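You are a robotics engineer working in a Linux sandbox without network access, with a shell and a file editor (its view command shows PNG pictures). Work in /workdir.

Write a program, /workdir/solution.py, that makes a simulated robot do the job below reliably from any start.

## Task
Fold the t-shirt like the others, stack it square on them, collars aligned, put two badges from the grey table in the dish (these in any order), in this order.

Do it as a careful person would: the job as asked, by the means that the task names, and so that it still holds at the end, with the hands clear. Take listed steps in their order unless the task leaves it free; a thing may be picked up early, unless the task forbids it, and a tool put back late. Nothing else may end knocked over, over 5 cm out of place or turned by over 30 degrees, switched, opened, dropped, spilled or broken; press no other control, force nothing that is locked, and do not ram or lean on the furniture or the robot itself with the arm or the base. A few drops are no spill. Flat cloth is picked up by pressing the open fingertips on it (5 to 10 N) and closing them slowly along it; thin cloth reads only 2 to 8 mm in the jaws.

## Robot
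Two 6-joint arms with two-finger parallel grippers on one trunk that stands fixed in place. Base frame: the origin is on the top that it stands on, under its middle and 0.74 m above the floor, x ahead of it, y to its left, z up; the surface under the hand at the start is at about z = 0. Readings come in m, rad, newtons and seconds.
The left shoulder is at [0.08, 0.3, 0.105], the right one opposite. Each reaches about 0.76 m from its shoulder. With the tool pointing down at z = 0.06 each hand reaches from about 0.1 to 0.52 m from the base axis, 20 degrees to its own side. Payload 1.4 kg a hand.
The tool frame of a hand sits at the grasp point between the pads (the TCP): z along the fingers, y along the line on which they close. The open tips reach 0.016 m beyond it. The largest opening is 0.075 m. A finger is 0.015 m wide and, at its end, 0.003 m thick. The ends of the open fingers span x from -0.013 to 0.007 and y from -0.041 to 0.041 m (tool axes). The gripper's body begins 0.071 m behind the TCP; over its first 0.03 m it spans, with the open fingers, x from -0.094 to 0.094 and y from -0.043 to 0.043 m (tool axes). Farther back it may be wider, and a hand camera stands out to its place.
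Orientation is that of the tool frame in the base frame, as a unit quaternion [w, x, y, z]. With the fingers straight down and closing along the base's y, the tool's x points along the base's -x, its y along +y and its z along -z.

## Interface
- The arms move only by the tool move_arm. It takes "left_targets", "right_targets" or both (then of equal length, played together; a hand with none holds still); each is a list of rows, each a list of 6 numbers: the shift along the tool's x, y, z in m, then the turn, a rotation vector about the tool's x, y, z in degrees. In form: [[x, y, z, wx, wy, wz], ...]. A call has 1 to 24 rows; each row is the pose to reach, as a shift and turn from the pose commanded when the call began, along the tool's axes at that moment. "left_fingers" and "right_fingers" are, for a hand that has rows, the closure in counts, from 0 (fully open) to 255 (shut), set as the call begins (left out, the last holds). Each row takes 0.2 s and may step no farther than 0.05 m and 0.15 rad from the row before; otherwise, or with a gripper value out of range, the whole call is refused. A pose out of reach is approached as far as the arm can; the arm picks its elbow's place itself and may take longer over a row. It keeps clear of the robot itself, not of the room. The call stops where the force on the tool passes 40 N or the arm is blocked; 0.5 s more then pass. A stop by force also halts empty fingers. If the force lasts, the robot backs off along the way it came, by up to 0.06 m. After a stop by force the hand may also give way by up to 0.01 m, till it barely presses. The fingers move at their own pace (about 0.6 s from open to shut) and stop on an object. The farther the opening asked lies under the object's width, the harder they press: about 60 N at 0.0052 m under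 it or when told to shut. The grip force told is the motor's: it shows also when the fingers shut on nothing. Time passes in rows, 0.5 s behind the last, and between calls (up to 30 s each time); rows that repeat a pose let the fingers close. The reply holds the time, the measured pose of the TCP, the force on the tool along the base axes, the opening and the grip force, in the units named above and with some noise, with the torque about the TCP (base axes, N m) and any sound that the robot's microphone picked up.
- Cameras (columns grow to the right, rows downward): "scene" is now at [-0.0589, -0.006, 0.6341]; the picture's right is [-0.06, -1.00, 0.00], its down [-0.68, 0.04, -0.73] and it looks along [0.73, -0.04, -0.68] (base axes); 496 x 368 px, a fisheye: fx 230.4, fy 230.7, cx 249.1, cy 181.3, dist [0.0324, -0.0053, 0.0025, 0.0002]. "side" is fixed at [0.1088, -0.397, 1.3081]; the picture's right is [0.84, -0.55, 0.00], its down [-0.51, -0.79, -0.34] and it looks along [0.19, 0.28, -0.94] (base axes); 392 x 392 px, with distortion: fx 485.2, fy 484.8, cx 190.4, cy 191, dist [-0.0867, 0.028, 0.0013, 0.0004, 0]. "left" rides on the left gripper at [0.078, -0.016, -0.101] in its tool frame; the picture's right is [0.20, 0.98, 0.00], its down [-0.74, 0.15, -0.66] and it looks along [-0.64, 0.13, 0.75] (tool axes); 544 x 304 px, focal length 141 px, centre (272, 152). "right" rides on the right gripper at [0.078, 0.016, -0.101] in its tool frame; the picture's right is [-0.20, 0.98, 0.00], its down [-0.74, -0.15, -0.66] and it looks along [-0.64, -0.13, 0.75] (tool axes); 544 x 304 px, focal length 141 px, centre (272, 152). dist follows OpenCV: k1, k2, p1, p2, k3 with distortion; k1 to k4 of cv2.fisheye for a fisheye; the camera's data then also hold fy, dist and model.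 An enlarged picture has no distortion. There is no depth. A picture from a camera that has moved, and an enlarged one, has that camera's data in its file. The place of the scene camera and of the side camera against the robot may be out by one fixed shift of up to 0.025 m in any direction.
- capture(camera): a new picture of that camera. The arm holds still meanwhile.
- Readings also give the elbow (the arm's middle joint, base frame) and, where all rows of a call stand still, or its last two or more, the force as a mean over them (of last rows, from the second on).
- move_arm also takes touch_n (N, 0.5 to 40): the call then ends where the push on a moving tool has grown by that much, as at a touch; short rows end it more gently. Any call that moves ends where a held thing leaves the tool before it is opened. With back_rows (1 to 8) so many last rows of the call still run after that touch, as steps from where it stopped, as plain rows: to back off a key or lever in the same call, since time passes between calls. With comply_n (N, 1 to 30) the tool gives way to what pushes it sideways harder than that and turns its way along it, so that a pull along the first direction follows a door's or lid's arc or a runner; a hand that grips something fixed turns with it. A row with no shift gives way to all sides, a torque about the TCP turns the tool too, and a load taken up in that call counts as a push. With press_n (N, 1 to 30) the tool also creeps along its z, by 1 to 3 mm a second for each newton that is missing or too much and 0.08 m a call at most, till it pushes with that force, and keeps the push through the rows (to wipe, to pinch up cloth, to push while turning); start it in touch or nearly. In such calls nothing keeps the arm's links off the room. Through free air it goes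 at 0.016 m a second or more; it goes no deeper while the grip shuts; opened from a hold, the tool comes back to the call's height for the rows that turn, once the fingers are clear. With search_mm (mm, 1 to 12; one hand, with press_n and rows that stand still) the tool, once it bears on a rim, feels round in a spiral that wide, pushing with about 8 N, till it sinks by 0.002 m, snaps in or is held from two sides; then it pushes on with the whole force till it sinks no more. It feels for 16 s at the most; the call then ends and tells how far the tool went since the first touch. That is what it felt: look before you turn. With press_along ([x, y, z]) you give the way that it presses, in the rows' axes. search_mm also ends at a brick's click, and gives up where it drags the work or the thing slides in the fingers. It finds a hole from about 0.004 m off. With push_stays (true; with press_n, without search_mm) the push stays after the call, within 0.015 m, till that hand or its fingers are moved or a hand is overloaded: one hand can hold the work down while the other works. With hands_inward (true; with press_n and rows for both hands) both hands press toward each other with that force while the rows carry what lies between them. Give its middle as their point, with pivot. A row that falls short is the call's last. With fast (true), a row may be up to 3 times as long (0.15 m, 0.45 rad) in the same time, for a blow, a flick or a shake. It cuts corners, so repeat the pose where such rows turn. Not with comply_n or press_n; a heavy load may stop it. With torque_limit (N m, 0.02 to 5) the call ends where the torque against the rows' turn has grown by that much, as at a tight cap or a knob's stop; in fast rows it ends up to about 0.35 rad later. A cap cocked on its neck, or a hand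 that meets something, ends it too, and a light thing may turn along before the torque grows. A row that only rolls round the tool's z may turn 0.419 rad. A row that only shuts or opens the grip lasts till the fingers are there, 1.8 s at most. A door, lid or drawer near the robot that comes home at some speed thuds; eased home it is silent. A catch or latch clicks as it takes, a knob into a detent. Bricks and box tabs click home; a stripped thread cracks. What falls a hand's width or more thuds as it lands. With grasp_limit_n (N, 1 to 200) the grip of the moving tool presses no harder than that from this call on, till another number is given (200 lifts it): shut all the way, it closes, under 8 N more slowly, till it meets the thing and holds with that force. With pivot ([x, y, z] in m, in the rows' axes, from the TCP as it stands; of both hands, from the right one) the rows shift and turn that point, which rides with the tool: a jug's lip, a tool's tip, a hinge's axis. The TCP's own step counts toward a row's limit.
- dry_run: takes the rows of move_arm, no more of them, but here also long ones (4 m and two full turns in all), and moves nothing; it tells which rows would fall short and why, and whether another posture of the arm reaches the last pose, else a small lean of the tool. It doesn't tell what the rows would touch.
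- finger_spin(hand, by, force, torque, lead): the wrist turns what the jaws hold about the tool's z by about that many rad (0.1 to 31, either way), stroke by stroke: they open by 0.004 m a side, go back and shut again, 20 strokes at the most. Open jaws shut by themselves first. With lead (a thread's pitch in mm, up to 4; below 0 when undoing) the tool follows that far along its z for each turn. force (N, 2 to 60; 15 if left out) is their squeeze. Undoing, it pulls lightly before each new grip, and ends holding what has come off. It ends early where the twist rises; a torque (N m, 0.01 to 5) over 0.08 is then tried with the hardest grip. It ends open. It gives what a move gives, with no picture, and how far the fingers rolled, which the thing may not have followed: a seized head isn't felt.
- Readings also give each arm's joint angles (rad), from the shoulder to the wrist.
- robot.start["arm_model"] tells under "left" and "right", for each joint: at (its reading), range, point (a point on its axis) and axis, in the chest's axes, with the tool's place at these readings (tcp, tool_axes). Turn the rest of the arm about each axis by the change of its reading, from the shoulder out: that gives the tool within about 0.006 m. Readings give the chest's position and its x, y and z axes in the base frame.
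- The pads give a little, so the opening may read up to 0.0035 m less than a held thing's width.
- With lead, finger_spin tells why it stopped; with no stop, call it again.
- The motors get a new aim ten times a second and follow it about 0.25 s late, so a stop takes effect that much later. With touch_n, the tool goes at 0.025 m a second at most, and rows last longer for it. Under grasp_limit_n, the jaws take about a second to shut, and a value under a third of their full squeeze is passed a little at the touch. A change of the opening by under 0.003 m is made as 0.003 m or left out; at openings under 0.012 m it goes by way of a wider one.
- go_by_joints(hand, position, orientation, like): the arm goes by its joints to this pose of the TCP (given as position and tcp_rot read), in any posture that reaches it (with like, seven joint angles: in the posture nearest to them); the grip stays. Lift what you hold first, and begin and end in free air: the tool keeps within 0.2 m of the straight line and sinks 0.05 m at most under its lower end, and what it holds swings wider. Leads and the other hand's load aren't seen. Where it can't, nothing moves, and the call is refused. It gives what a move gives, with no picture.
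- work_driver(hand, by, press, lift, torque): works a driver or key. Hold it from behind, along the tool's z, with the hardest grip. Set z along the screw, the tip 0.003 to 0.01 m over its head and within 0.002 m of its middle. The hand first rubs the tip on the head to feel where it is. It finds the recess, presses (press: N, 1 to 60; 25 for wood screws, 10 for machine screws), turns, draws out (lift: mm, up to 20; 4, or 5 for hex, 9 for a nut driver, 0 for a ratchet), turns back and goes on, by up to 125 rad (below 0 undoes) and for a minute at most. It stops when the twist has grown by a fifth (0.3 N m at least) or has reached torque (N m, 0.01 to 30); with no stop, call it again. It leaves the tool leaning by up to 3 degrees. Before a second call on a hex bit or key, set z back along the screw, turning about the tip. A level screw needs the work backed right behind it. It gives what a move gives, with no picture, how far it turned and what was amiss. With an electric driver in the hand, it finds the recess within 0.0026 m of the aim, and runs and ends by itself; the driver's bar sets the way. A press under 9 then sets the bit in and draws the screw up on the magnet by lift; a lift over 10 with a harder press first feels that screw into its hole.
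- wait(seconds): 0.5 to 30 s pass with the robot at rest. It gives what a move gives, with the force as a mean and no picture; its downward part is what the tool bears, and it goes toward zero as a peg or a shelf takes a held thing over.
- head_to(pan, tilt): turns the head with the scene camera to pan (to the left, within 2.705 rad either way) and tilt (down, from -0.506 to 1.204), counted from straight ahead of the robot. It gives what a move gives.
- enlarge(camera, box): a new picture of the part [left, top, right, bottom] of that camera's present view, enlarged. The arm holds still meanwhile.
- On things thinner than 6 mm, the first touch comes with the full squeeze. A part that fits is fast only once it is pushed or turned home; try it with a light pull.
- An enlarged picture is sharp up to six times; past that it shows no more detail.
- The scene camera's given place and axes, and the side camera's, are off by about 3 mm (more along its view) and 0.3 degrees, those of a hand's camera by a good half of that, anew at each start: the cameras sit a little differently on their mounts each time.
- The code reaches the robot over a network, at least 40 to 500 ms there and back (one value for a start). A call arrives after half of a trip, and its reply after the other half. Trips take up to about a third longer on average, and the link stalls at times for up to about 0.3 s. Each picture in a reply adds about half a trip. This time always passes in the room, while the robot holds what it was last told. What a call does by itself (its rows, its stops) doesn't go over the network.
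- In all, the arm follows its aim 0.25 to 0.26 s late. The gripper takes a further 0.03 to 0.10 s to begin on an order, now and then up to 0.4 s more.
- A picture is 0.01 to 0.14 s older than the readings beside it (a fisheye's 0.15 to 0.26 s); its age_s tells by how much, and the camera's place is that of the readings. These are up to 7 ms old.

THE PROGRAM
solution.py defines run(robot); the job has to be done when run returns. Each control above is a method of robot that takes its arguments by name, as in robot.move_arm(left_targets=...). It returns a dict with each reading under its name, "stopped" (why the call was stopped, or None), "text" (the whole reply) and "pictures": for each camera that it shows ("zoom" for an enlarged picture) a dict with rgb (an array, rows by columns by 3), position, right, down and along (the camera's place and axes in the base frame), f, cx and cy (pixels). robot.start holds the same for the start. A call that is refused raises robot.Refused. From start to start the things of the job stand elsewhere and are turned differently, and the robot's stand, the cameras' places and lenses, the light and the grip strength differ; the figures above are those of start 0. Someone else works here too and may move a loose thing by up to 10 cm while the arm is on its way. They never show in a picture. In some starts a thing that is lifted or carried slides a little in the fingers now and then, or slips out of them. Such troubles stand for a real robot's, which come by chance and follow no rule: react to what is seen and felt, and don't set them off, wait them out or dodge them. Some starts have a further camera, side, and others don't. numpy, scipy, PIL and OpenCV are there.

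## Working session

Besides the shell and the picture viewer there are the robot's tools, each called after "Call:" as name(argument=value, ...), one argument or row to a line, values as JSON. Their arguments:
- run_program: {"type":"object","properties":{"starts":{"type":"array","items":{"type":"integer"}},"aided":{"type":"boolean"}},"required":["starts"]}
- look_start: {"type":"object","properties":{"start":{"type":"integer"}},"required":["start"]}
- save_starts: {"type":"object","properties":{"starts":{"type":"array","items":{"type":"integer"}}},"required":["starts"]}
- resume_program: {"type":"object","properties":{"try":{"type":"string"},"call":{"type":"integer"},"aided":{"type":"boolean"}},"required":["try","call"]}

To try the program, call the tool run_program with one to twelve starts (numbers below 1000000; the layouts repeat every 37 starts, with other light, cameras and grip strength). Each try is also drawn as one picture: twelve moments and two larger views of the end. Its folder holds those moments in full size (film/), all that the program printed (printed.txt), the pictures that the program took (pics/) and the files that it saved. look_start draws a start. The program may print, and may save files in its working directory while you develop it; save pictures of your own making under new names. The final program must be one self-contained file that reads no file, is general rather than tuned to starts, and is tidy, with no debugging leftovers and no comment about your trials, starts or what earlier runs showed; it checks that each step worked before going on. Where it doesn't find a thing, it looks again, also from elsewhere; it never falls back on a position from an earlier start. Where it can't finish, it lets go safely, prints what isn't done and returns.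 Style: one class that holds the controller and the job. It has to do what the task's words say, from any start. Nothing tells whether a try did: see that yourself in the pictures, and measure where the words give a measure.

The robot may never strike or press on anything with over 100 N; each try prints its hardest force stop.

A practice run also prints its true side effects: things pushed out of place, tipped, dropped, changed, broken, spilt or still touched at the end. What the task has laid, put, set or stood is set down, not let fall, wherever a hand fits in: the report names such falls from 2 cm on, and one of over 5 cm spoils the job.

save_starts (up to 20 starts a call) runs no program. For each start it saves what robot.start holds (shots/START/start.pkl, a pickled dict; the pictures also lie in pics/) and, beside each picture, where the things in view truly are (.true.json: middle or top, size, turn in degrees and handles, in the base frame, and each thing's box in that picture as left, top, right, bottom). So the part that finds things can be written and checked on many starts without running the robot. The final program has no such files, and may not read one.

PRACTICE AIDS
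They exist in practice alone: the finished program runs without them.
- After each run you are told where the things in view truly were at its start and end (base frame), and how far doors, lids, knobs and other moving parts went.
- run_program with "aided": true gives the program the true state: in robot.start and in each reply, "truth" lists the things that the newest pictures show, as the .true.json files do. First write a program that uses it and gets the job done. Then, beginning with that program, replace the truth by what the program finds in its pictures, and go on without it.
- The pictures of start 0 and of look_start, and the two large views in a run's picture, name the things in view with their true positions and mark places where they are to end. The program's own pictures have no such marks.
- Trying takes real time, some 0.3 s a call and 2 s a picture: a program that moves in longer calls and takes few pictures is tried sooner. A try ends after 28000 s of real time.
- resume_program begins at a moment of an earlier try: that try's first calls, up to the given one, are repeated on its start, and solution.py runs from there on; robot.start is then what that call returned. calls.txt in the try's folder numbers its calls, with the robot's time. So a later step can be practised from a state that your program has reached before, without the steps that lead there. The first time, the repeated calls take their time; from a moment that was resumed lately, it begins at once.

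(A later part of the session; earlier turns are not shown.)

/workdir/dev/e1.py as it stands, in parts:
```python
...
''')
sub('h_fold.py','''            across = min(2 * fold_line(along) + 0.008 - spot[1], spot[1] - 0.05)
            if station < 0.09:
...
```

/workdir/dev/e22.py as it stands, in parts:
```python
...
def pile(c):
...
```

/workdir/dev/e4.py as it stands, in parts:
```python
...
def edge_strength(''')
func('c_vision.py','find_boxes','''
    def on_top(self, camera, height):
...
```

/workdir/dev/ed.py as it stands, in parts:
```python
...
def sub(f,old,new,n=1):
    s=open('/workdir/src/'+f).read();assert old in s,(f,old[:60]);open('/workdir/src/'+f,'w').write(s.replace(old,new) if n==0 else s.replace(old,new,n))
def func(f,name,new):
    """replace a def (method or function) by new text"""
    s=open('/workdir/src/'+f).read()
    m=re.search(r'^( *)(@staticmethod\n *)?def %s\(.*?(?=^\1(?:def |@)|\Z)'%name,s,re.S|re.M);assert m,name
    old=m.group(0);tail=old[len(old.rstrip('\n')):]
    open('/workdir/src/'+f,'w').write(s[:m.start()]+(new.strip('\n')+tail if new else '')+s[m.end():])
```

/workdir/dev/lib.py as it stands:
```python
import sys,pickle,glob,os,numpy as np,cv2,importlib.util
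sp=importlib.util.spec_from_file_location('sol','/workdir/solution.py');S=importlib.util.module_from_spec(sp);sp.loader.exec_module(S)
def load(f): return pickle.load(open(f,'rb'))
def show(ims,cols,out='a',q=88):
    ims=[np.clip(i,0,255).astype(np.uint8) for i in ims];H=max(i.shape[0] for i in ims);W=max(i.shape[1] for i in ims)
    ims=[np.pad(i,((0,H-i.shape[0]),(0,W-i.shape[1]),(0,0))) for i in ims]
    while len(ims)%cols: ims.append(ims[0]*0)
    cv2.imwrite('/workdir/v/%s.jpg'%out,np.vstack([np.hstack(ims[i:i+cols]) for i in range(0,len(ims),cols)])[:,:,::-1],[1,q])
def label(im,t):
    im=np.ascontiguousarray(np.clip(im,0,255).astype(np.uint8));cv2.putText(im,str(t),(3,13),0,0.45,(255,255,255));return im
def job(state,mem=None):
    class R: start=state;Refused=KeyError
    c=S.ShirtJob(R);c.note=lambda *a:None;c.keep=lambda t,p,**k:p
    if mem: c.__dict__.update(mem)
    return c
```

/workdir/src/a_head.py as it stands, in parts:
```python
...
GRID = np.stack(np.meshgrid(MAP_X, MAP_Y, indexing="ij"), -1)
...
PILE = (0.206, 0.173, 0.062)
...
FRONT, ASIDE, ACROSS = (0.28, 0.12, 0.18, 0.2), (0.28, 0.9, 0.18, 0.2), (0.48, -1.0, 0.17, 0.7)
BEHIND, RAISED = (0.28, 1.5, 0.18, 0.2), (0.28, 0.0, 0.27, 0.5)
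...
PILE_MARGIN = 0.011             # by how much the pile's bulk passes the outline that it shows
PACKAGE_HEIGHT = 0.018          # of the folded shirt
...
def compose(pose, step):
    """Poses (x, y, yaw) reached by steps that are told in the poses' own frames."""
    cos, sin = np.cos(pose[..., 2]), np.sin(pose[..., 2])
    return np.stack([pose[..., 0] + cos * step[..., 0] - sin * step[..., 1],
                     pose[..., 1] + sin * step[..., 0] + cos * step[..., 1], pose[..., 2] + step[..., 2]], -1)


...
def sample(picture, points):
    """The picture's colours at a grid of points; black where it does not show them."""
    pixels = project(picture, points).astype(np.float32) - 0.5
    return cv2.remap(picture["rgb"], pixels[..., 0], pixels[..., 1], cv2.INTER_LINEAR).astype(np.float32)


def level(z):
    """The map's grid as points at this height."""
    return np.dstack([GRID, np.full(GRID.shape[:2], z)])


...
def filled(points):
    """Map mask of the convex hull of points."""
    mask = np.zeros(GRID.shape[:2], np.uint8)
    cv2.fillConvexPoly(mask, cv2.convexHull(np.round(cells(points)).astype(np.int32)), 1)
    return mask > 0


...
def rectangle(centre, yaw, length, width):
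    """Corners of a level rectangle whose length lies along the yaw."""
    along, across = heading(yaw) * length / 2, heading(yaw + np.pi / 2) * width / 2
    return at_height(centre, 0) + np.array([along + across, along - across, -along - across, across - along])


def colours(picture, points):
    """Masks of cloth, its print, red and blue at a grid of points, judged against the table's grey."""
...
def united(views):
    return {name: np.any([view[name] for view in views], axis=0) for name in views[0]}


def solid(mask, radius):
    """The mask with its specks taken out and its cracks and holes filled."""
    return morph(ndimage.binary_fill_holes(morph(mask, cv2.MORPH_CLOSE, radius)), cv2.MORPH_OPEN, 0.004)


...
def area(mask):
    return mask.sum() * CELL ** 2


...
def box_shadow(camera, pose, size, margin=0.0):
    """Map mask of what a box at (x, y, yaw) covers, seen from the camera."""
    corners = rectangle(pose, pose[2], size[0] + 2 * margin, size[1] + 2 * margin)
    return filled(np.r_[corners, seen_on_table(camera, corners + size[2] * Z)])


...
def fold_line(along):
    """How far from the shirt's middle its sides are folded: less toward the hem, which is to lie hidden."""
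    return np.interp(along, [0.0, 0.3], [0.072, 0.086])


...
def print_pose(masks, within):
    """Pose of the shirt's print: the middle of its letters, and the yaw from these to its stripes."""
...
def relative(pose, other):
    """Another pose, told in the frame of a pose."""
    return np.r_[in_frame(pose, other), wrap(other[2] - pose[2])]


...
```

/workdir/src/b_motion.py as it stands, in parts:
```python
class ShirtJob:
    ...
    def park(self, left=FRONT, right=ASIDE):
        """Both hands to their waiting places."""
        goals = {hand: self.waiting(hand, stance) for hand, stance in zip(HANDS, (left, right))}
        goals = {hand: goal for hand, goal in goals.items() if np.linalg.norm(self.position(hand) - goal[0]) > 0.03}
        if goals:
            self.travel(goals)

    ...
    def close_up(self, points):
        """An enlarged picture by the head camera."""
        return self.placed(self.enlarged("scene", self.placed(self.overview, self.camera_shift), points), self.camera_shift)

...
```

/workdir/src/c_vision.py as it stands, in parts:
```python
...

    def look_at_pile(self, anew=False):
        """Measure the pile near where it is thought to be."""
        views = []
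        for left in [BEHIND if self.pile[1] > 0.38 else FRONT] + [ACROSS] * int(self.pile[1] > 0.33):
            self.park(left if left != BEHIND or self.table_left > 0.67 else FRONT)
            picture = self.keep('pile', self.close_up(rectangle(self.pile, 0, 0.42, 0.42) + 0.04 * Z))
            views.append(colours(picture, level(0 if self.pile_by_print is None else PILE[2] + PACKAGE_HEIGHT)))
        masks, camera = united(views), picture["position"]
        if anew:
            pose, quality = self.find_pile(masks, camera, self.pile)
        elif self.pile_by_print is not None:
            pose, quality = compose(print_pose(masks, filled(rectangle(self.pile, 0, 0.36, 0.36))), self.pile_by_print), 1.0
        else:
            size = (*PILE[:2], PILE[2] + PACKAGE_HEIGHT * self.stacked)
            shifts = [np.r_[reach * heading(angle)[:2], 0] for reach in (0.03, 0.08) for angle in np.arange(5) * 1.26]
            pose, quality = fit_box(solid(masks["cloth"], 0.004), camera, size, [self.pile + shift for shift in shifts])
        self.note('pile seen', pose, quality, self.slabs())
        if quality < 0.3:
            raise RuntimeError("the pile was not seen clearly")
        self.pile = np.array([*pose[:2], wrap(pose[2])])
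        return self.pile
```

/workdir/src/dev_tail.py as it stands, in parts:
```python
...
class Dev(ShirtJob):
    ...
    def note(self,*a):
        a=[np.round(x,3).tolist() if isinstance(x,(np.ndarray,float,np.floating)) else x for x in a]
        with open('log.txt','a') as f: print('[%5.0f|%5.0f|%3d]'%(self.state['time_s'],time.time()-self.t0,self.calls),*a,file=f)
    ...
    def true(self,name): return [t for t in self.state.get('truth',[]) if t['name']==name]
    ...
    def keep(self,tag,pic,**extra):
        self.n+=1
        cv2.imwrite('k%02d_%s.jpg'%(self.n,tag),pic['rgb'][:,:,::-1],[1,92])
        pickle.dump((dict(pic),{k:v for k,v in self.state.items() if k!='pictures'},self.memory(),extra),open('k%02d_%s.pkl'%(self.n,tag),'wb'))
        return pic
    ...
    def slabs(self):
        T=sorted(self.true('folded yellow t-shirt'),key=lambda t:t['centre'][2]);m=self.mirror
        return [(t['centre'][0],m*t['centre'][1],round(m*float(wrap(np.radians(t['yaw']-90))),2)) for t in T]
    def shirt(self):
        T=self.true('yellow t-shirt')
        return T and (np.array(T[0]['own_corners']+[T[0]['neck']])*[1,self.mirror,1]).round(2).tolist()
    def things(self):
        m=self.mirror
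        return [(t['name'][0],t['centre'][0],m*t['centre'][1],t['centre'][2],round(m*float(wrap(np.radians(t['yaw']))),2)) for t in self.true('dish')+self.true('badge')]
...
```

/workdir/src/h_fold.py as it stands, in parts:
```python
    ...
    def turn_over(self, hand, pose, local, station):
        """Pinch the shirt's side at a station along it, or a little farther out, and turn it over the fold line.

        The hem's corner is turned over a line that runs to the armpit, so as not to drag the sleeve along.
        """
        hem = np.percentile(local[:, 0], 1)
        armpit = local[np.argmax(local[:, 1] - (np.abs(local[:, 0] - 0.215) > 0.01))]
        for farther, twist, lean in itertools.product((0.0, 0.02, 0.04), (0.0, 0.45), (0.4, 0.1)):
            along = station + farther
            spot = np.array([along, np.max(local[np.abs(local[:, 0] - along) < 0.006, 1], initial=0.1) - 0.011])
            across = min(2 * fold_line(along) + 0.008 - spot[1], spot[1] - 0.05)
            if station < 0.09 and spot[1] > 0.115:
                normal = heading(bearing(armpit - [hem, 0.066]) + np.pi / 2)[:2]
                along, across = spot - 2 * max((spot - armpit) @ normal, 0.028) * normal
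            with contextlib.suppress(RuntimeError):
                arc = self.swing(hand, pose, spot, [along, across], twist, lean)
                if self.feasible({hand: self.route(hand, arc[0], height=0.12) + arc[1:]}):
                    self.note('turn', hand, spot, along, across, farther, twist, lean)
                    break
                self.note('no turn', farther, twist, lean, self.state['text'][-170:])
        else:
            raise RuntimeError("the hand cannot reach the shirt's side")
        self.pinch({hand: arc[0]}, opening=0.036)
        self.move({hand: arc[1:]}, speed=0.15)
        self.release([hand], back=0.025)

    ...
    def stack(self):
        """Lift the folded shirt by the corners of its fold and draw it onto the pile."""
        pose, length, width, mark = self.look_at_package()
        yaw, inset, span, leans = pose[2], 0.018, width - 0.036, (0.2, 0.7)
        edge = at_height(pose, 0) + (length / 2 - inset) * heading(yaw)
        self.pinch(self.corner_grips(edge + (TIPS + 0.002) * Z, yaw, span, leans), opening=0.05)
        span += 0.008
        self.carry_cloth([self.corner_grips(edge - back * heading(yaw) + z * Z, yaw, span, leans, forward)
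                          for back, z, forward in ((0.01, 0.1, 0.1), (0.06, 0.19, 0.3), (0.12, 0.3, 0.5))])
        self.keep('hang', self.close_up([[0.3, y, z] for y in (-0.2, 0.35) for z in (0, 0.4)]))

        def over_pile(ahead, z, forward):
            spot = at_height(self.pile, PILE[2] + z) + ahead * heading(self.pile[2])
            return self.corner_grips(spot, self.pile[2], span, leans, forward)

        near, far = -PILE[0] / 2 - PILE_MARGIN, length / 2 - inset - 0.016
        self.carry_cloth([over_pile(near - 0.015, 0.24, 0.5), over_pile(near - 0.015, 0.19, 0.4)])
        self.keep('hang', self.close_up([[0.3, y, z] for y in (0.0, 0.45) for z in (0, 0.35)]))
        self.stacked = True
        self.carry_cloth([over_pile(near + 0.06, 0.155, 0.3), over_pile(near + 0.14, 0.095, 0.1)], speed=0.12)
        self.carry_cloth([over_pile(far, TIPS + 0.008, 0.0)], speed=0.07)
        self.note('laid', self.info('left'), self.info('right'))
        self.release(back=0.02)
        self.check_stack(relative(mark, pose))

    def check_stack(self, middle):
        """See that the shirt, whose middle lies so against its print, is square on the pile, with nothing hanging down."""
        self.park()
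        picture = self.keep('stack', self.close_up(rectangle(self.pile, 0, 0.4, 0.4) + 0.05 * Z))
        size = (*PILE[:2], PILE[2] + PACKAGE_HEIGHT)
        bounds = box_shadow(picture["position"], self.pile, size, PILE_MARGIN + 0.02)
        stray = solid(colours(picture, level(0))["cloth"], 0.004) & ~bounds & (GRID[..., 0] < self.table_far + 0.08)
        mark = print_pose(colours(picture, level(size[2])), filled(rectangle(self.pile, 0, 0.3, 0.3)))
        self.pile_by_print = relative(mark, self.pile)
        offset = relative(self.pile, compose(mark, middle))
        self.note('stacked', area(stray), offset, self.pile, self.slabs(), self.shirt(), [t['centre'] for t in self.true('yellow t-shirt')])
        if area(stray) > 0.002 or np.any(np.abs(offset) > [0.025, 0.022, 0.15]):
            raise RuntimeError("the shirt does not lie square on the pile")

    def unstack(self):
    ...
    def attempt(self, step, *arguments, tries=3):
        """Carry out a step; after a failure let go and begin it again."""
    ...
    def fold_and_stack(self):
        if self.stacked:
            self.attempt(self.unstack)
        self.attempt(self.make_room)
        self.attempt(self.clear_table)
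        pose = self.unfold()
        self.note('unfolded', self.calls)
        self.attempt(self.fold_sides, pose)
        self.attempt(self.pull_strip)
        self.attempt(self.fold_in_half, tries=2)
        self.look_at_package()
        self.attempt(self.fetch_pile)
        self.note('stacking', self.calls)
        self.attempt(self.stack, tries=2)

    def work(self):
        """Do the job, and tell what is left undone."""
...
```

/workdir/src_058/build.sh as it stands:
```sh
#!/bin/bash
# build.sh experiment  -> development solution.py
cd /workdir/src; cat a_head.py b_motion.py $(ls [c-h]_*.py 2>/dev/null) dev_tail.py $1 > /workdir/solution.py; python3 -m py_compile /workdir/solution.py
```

View /workdir/v/a.jpg

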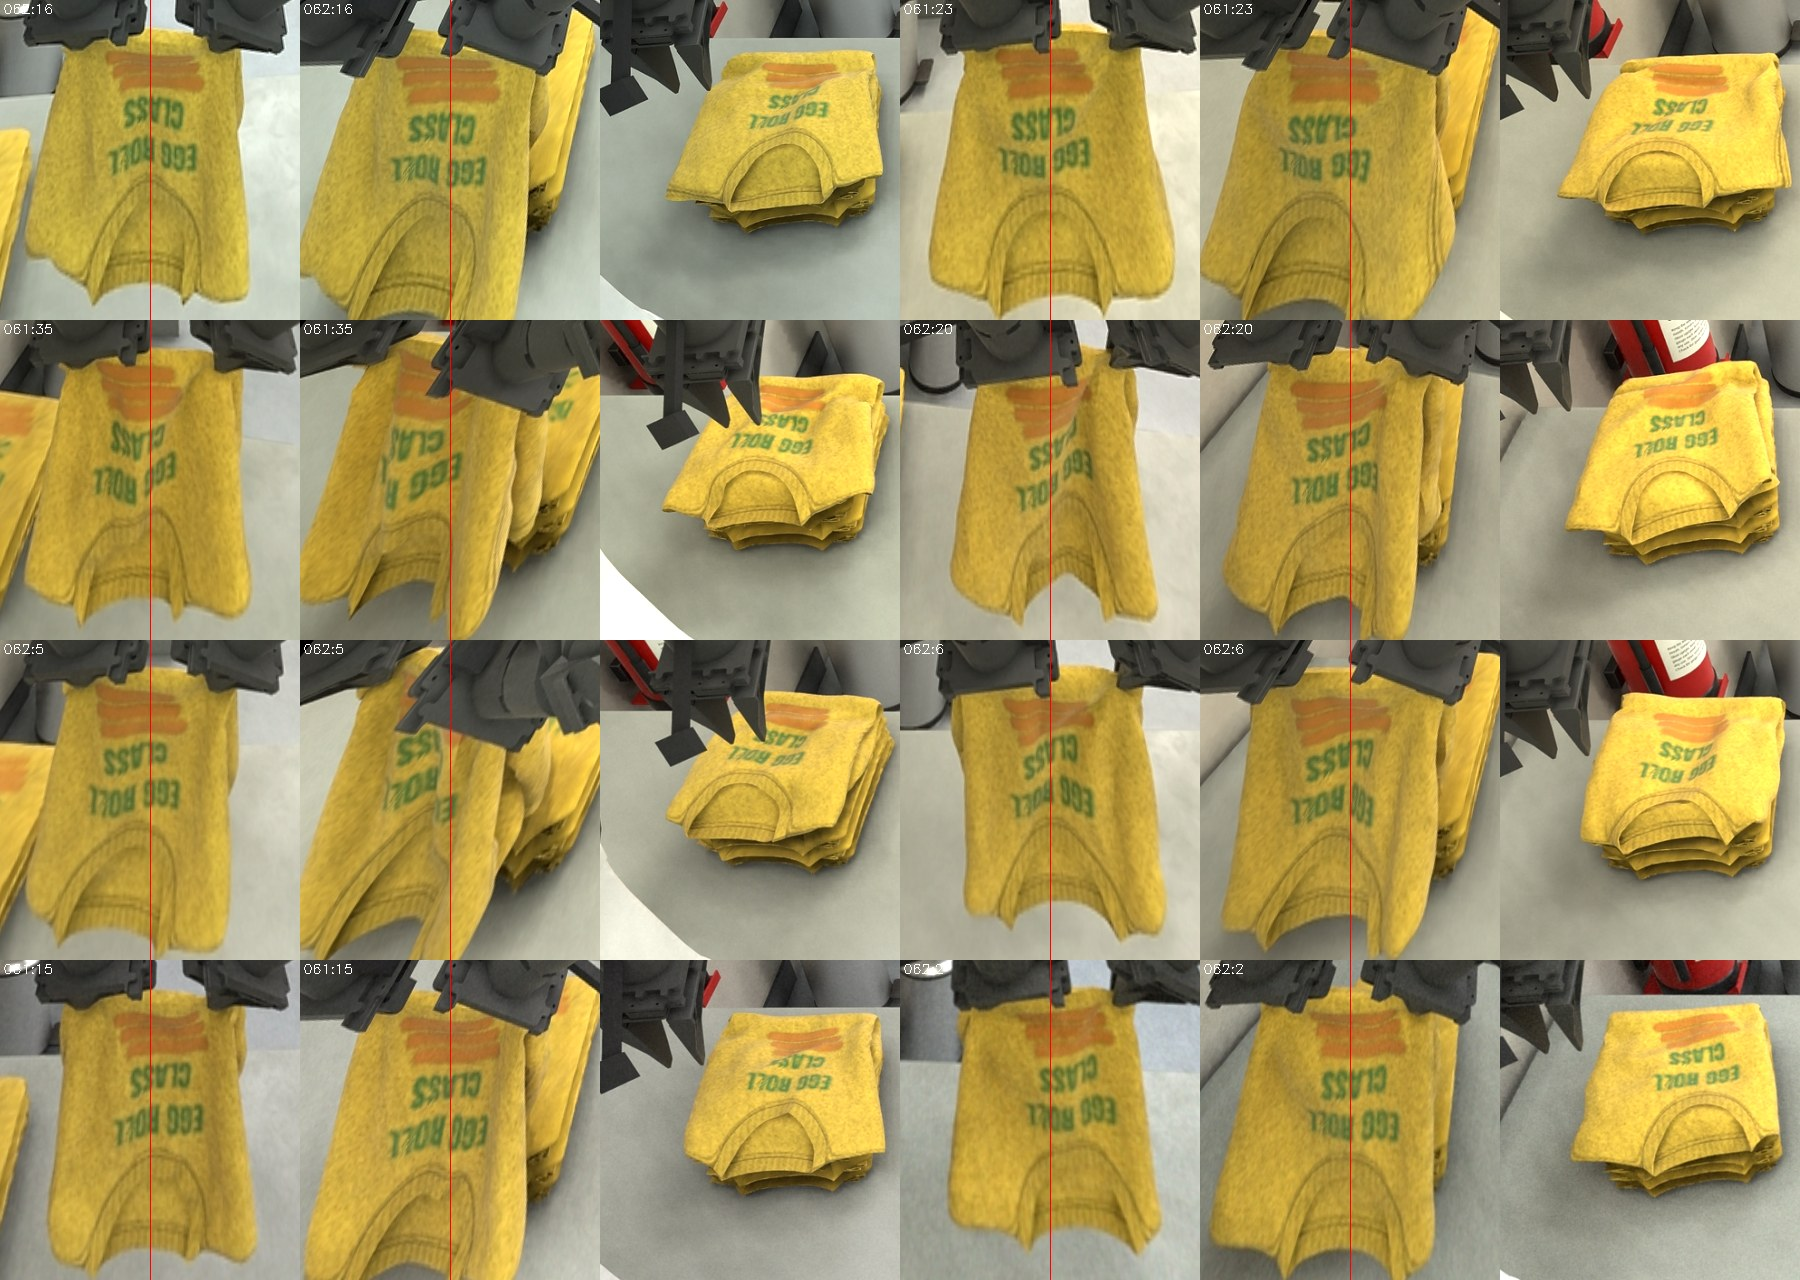

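```bash
cd /workdir/dev; cat > hs.py <<'E'
# hs.py out run:start ... : the shirt after each hem lay / spread
from lib import *
import re
key=lambda f:int(os.path.basename(f)[1:].split('_')[0]);ims=[];N=9
for a in sys.argv[2:]:
    run,s=a.split(':');d='/workdir/runs/%s_start%s/'%(run,s);log=open(d+'log.txt').read()
    sh=[load(f) for f in sorted(glob.glob(d+'k*shirt.pkl'),key=key)];row=[]
    for t,v in re.findall(r'\[ *(\d+)\|[^\]]*\] tucked (\S+)',log):
        pic,st,mem,_=min(sh,key=lambda q:abs(q[1]['time_s']-float(t)))
        g=np.stack(np.meshgrid(np.arange(0.62,0.08,-0.0025),np.arange(mem['middle']+0.28,mem['middle']-0.28,-0.0025),indexing='ij'),-1)
        im=S.sample(pic,np.dstack([g,np.full(g.shape[:2],0.004)]));row.append(label(im*(150/max(np.median(im),40)),'%s t%s %s'%(s,t,v)))
    ims+=(row+[row[0]*0]*N)[:N]
show(ims,N,sys.argv[1])
E
python3 hs.py a 062:5 061:28 061:30 062:21 062:36 062:0 062:16 062:32 062:7
```

```text
(no output)
```

View /workdir/v/a.jpg

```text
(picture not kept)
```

```bash
cd /workdir/dev; ls ../runs/062_start6/pics | sed -E 's/^[0-9]+_//' | sort | uniq -c; ls ../runs/062_start6 | grep -v '^k'; python3 - <<'E'
from ed import *
sub('a_head.py','np.interp(along, [0.0, 0.3], [0.072, 0.086])','np.interp(along, [0.0, 0.22], [0.072, 0.083])')
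sub('h_fold.py','''        The hem's corner is turned over a line that runs to the armpit, so as not to drag the sleeve along.
''','''        The hem's corner is turned over a line that runs to the armpit, so as not to drag the sleeve along. The
        sleeve's line slants inward at the shoulder, whose fold opens a little when the folded shirt is lifted.
''')
sub('h_fold.py','''                along, across = spot - 2 * max((spot - armpit) @ normal, 0.028) * normal
''','''                along, across = spot - 2 * max((spot - armpit) @ normal, 0.028) * normal
            elif station > 0.24:
                along -= 0.045 * (spot[1] - across)
''')
sub('h_fold.py','length / 2 - inset - 0.016','length / 2 - inset - 0.009')
sub('h_fold.py','''        """Lift the folded shirt by the corners of its fold and draw it onto the pile."""''','''        """Lift the folded shirt by the corners of its fold and draw it onto the pile; its middle, told from its print."""''')
sub('h_fold.py','''        self.check_stack(relative(mark, pose))
''','''        return relative(mark, pose)
''')
sub('h_fold.py','''        self.attempt(self.stack, tries=2)
''','''        self.check_stack(self.attempt(self.stack, tries=2))
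''')
func('h_fold.py','check_stack','''    def check_stack(self, middle):
        """See that the shirt, whose middle lies so against its print, is square on the pile, with nothing hanging down."""
        size, pictures = (*PILE[:2], PILE[2] + PACKAGE_HEIGHT), self.pile_pictures()
        self.keep('stack', pictures[0])
        below, above = (united([colours(picture, level(z)) for picture in pictures]) for z in (0, size[2]))
        bounds = box_shadow(pictures[0]["position"], self.pile, size, PILE_MARGIN + 0.016)
        stray = solid(below["cloth"], 0.004) & ~bounds & (GRID[..., 0] < self.table_far + 0.08)
        mark = print_pose(above, filled(rectangle(self.pile, 0, 0.3, 0.3)))
        self.pile_by_print = relative(mark, self.pile)
        offset = relative(self.pile, compose(mark, middle))
        self.note('stacked', area(stray) * 1e4, offset, self.pile, self.slabs(), self.shirt(), [t['centre'] for t in self.true('yellow t-shirt')])
        if area(stray) > 0.0003 or np.any(np.abs(offset) > [0.025, 0.025, 0.35]):
            raise RuntimeError("the shirt does not lie square on the pile")
''')
sub('c_vision.py','''    def look_at_pile(self, anew=False):
        """Measure the pile near where it is thought to be."""
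        views = []
        for left in [BEHIND if self.pile[1] > 0.38 else FRONT] + [ACROSS] * int(self.pile[1] > 0.33):
            self.park(left if left != BEHIND or self.table_left > 0.67 else FRONT)
            picture = self.keep('pile', self.close_up(rectangle(self.pile, 0, 0.42, 0.42) + 0.04 * Z))
            views.append(colours(picture, level(0 if self.pile_by_print is None else PILE[2] + PACKAGE_HEIGHT)))
        masks, camera = united(views), picture["position"]
''','''    def pile_pictures(self):
        """Pictures that between them show the whole pile, past the left arm."""
        stances = [BEHIND if self.pile[1] > 0.38 and self.table_left > 0.67 else FRONT]
        pictures = []
        for left in stances + [ACROSS] * int(self.pile[1] > 0.31):
            self.park(left)
            pictures.append(self.keep('pile', self.close_up(rectangle(self.pile, 0, 0.42, 0.42) + 0.04 * Z)))
        return pictures

    def look_at_pile(self, anew=False):
        """Measure the pile near where it is thought to be."""
        pictures = self.pile_pictures()
        points = level(0 if self.pile_by_print is None else PILE[2] + PACKAGE_HEIGHT)
        masks, camera = united([colours(picture, points) for picture in pictures]), pictures[0]["position"]
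''')
E
cat > ../src/x4.py <<'E'
class Redo(Dev):
    def check_stack(self,middle):
        super().check_stack(middle)
        if int(self.robot.start['right_elbow'][0]*1e4+0.5)%2:
            self.rounds=2;self.note('FORCED');raise RuntimeError('forced')
    def unstack(self):
        super().unstack();self.note('unstacked',self.slabs(),self.shirt())
def run(robot):
    c=Redo(robot);c.rounds=16;c.tries=2
    c.work();c.note("done",c.things(),c.slabs(),c.shirt())
E
../src/build.sh x4.py; python3 - <<'E'
from lib import *
import json
for s in (22,26,34,25,27,29,1,4,8,10,12,14):
    f='/workdir/shots/%d/start.pkl'%s
    if os.path.exists(f): print(s,int(load(f)['right_elbow'][0]*1e4+0.5)%2,end='; ')
E
```

```text
      6 left.json
      6 left.png
     11 right.json
     11 right.png
      5 scene.json
      5 scene.png
      1 side.json
      1 side.png
    100 zoom.json
    100 zoom.png
calls.txt
film
film.png
log.txt
pics
printed.txt
solution.py
22 0; 26 1; 34 1; 25 0; 27 1; 29 1; 1 0; 4 0; 8 0; 10 0; 12 1; 14 0; 
```

```bash
cd /workdir; ls; ls src dev; wc -l src/*.py solution.py; cat src/build.sh; cat src/x4.py; cat src/dev_tail*
```

```text
__pycache__
dev
pics
runs
shots
solution.py
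src
src_052
src_058
start0
v
dev:
badges.pkl
cal.py
core.py
e1.py
e10.py
e11.py
e12.py
e13.py
e14.py
e15.py
e16.py
e17.py
e18.py
e19.py
e2.py
e20.py
e21.py
e22.py
e23.py
e24.py
e25.py
e3.py
e4.py
e5.py
e6.py
e7.py
e8.py
e9.py
ed.py
edges.py
fake.py
fv.py
geo.py
heap.py
hemp.py
hs.py
hv.py
last.sh
lay.py
layouts.pkl
lib.py
m.py
mont.py
mont2.py
mres.py
o.py
p1.py
p10.py
p2.py
p3.py
p4.py
p5.py
p6.py
p7.py
p8.py
p9.py
pick.py
pv.py
reach.py
res.py
seq.py
summ.py
summ2.py
sv.py
t1.py
t10.py
t2.py
t3.py
t4.py
t5.py
t6.py
t7.py
t8.py
t9.py
t_acc.py
t_b.py
t_b2.py
t_b3.py
t_badge.py
t_body.py
t_body2.py
t_fit.py
t_fit2.py
t_flow.py
t_hand.py
t_hand2.py
t_hem.py
t_hp.py
t_ik.py
t_lay.py
t_mdp.py
t_p0.py
t_pile.py
t_plan.py
t_plan2.py
t_plan3.py
t_pr.py
t_print.py
t_push.py
t_r2.py
t_red.py
t_red2.py
t_rigid.py
t_sh.py
t_tpl.py
t_w2.py
t_wall.py
tv.py
x11.py
x15.py
x9.py

src:
a_head.py
b_motion.py
build.sh
c_vision.py
d_things.py
dev_tail.py
e_pile.py
f_cloth.py
g_unfold.py
h_fold.py
x1.py
x2.py
x3.py
x4.py
x5.py
x6.py
x7.py
x8.py
x9.py
x_survey.py
xr.py
   443 src/a_head.py
   325 src/b_motion.py
   147 src/c_vision.py
   195 src/d_things.py
    43 src/dev_tail.py
   139 src/e_pile.py
    89 src/f_cloth.py
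   338 src/g_unfold.py
   231 src/h_fold.py
     8 src/x1.py
    18 src/x2.py
     5 src/x3.py
    10 src/x4.py
    14 src/x5.py
    14 src/x6.py
     5 src/x7.py
    34 src/x8.py
    47 src/x9.py
    19 src/x_survey.py
    11 src/xr.py
  1960 solution.py
  4095 total
#!/bin/bash
# build.sh experiment  -> development solution.py
cd /workdir/src; cat a_head.py b_motion.py $(ls [c-h]_*.py 2>/dev/null) dev_tail.py $1 > /workdir/solution.py; python3 -m py_compile /workdir/solution.py
class Redo(Dev):
    def check_stack(self,middle):
        super().check_stack(middle)
        if int(self.robot.start['right_elbow'][0]*1e4+0.5)%2:
            self.rounds=2;self.note('FORCED');raise RuntimeError('forced')
    def unstack(self):
        super().unstack();self.note('unstacked',self.slabs(),self.shirt())
def run(robot):
    c=Redo(robot);c.rounds=16;c.tries=2
    c.work();c.note("done",c.things(),c.slabs(),c.shirt())

import time, pickle
class Dev(ShirtJob):
    def __init__(self,robot):
        super().__init__(robot);self.t0=time.time();self.n=0
        if 'left_position' not in self.state: self.call('wait',seconds=0.5)
        self.calls=0
    def call(self,control,**a):
        self.calls=getattr(self,'calls',0)+1
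        return super().call(control,**a)
    def note(self,*a):
        a=[np.round(x,3).tolist() if isinstance(x,(np.ndarray,float,np.floating)) else x for x in a]
        with open('log.txt','a') as f: print('[%5.0f|%5.0f|%3d]'%(self.state['time_s'],time.time()-self.t0,self.calls),*a,file=f)
    def info(self,h):
        s=self.state;r=self.real(h)
        return '%s p%s f%s gap%.4f'%(h[0],self.position(h).round(3).tolist(),s[r+'_force'],s[r+'_finger_gap'])
    def true(self,name): return [t for t in self.state.get('truth',[]) if t['name']==name]
    def memory(self): return {k:v for k,v in self.__dict__.items() if k not in('robot','state','t0','n','calls')}
    def keep(self,tag,pic,**extra):
        self.n+=1
        cv2.imwrite('k%02d_%s.jpg'%(self.n,tag),pic['rgb'][:,:,::-1],[1,92])
        pickle.dump((dict(pic),{k:v for k,v in self.state.items() if k!='pictures'},self.memory(),extra),open('k%02d_%s.pkl'%(self.n,tag),'wb'))
        return pic
    def side(self):
        try: self.keep('side',self.placed(self.call('capture',camera='side')['pictures']['side'],0))
        except RuntimeError: pass
    def slabs(self):
        T=sorted(self.true('folded yellow t-shirt'),key=lambda t:t['centre'][2]);m=self.mirror
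        return [(t['centre'][0],m*t['centre'][1],round(m*float(wrap(np.radians(t['yaw']-90))),2)) for t in T]
    def shirt(self):
        T=self.true('yellow t-shirt')
        return T and (np.array(T[0]['own_corners']+[T[0]['neck']])*[1,self.mirror,1]).round(2).tolist()
    def things(self):
        m=self.mirror
        return [(t['name'][0],t['centre'][0],m*t['centre'][1],t['centre'][2],round(m*float(wrap(np.radians(t['yaw']))),2)) for t in self.true('dish')+self.true('badge')]
    def above(self):
        for z,pitch,dx in ((0.25,0.0,0.0),(0.14,0.9,-0.2)):
            try:
                p=at_height(self.pile,z);p=p+dx*unit(at_height(p-self.base('left'),0))*(distance(p,self.base('left'))>0.36)
                if dx and distance(self.pile,self.base('left'))<=0.36: continue
                self.travel({'left':self.aimed('left',p,pitch)},opening=0.075,height=0.2);self.call('wait',seconds=1.0)
                self.keep('top',self.hand_view('left',rectangle(self.pile,self.pile[2],0.34,0.3)+0.06*Z))
            except RuntimeError as e: self.note('above',e)
```

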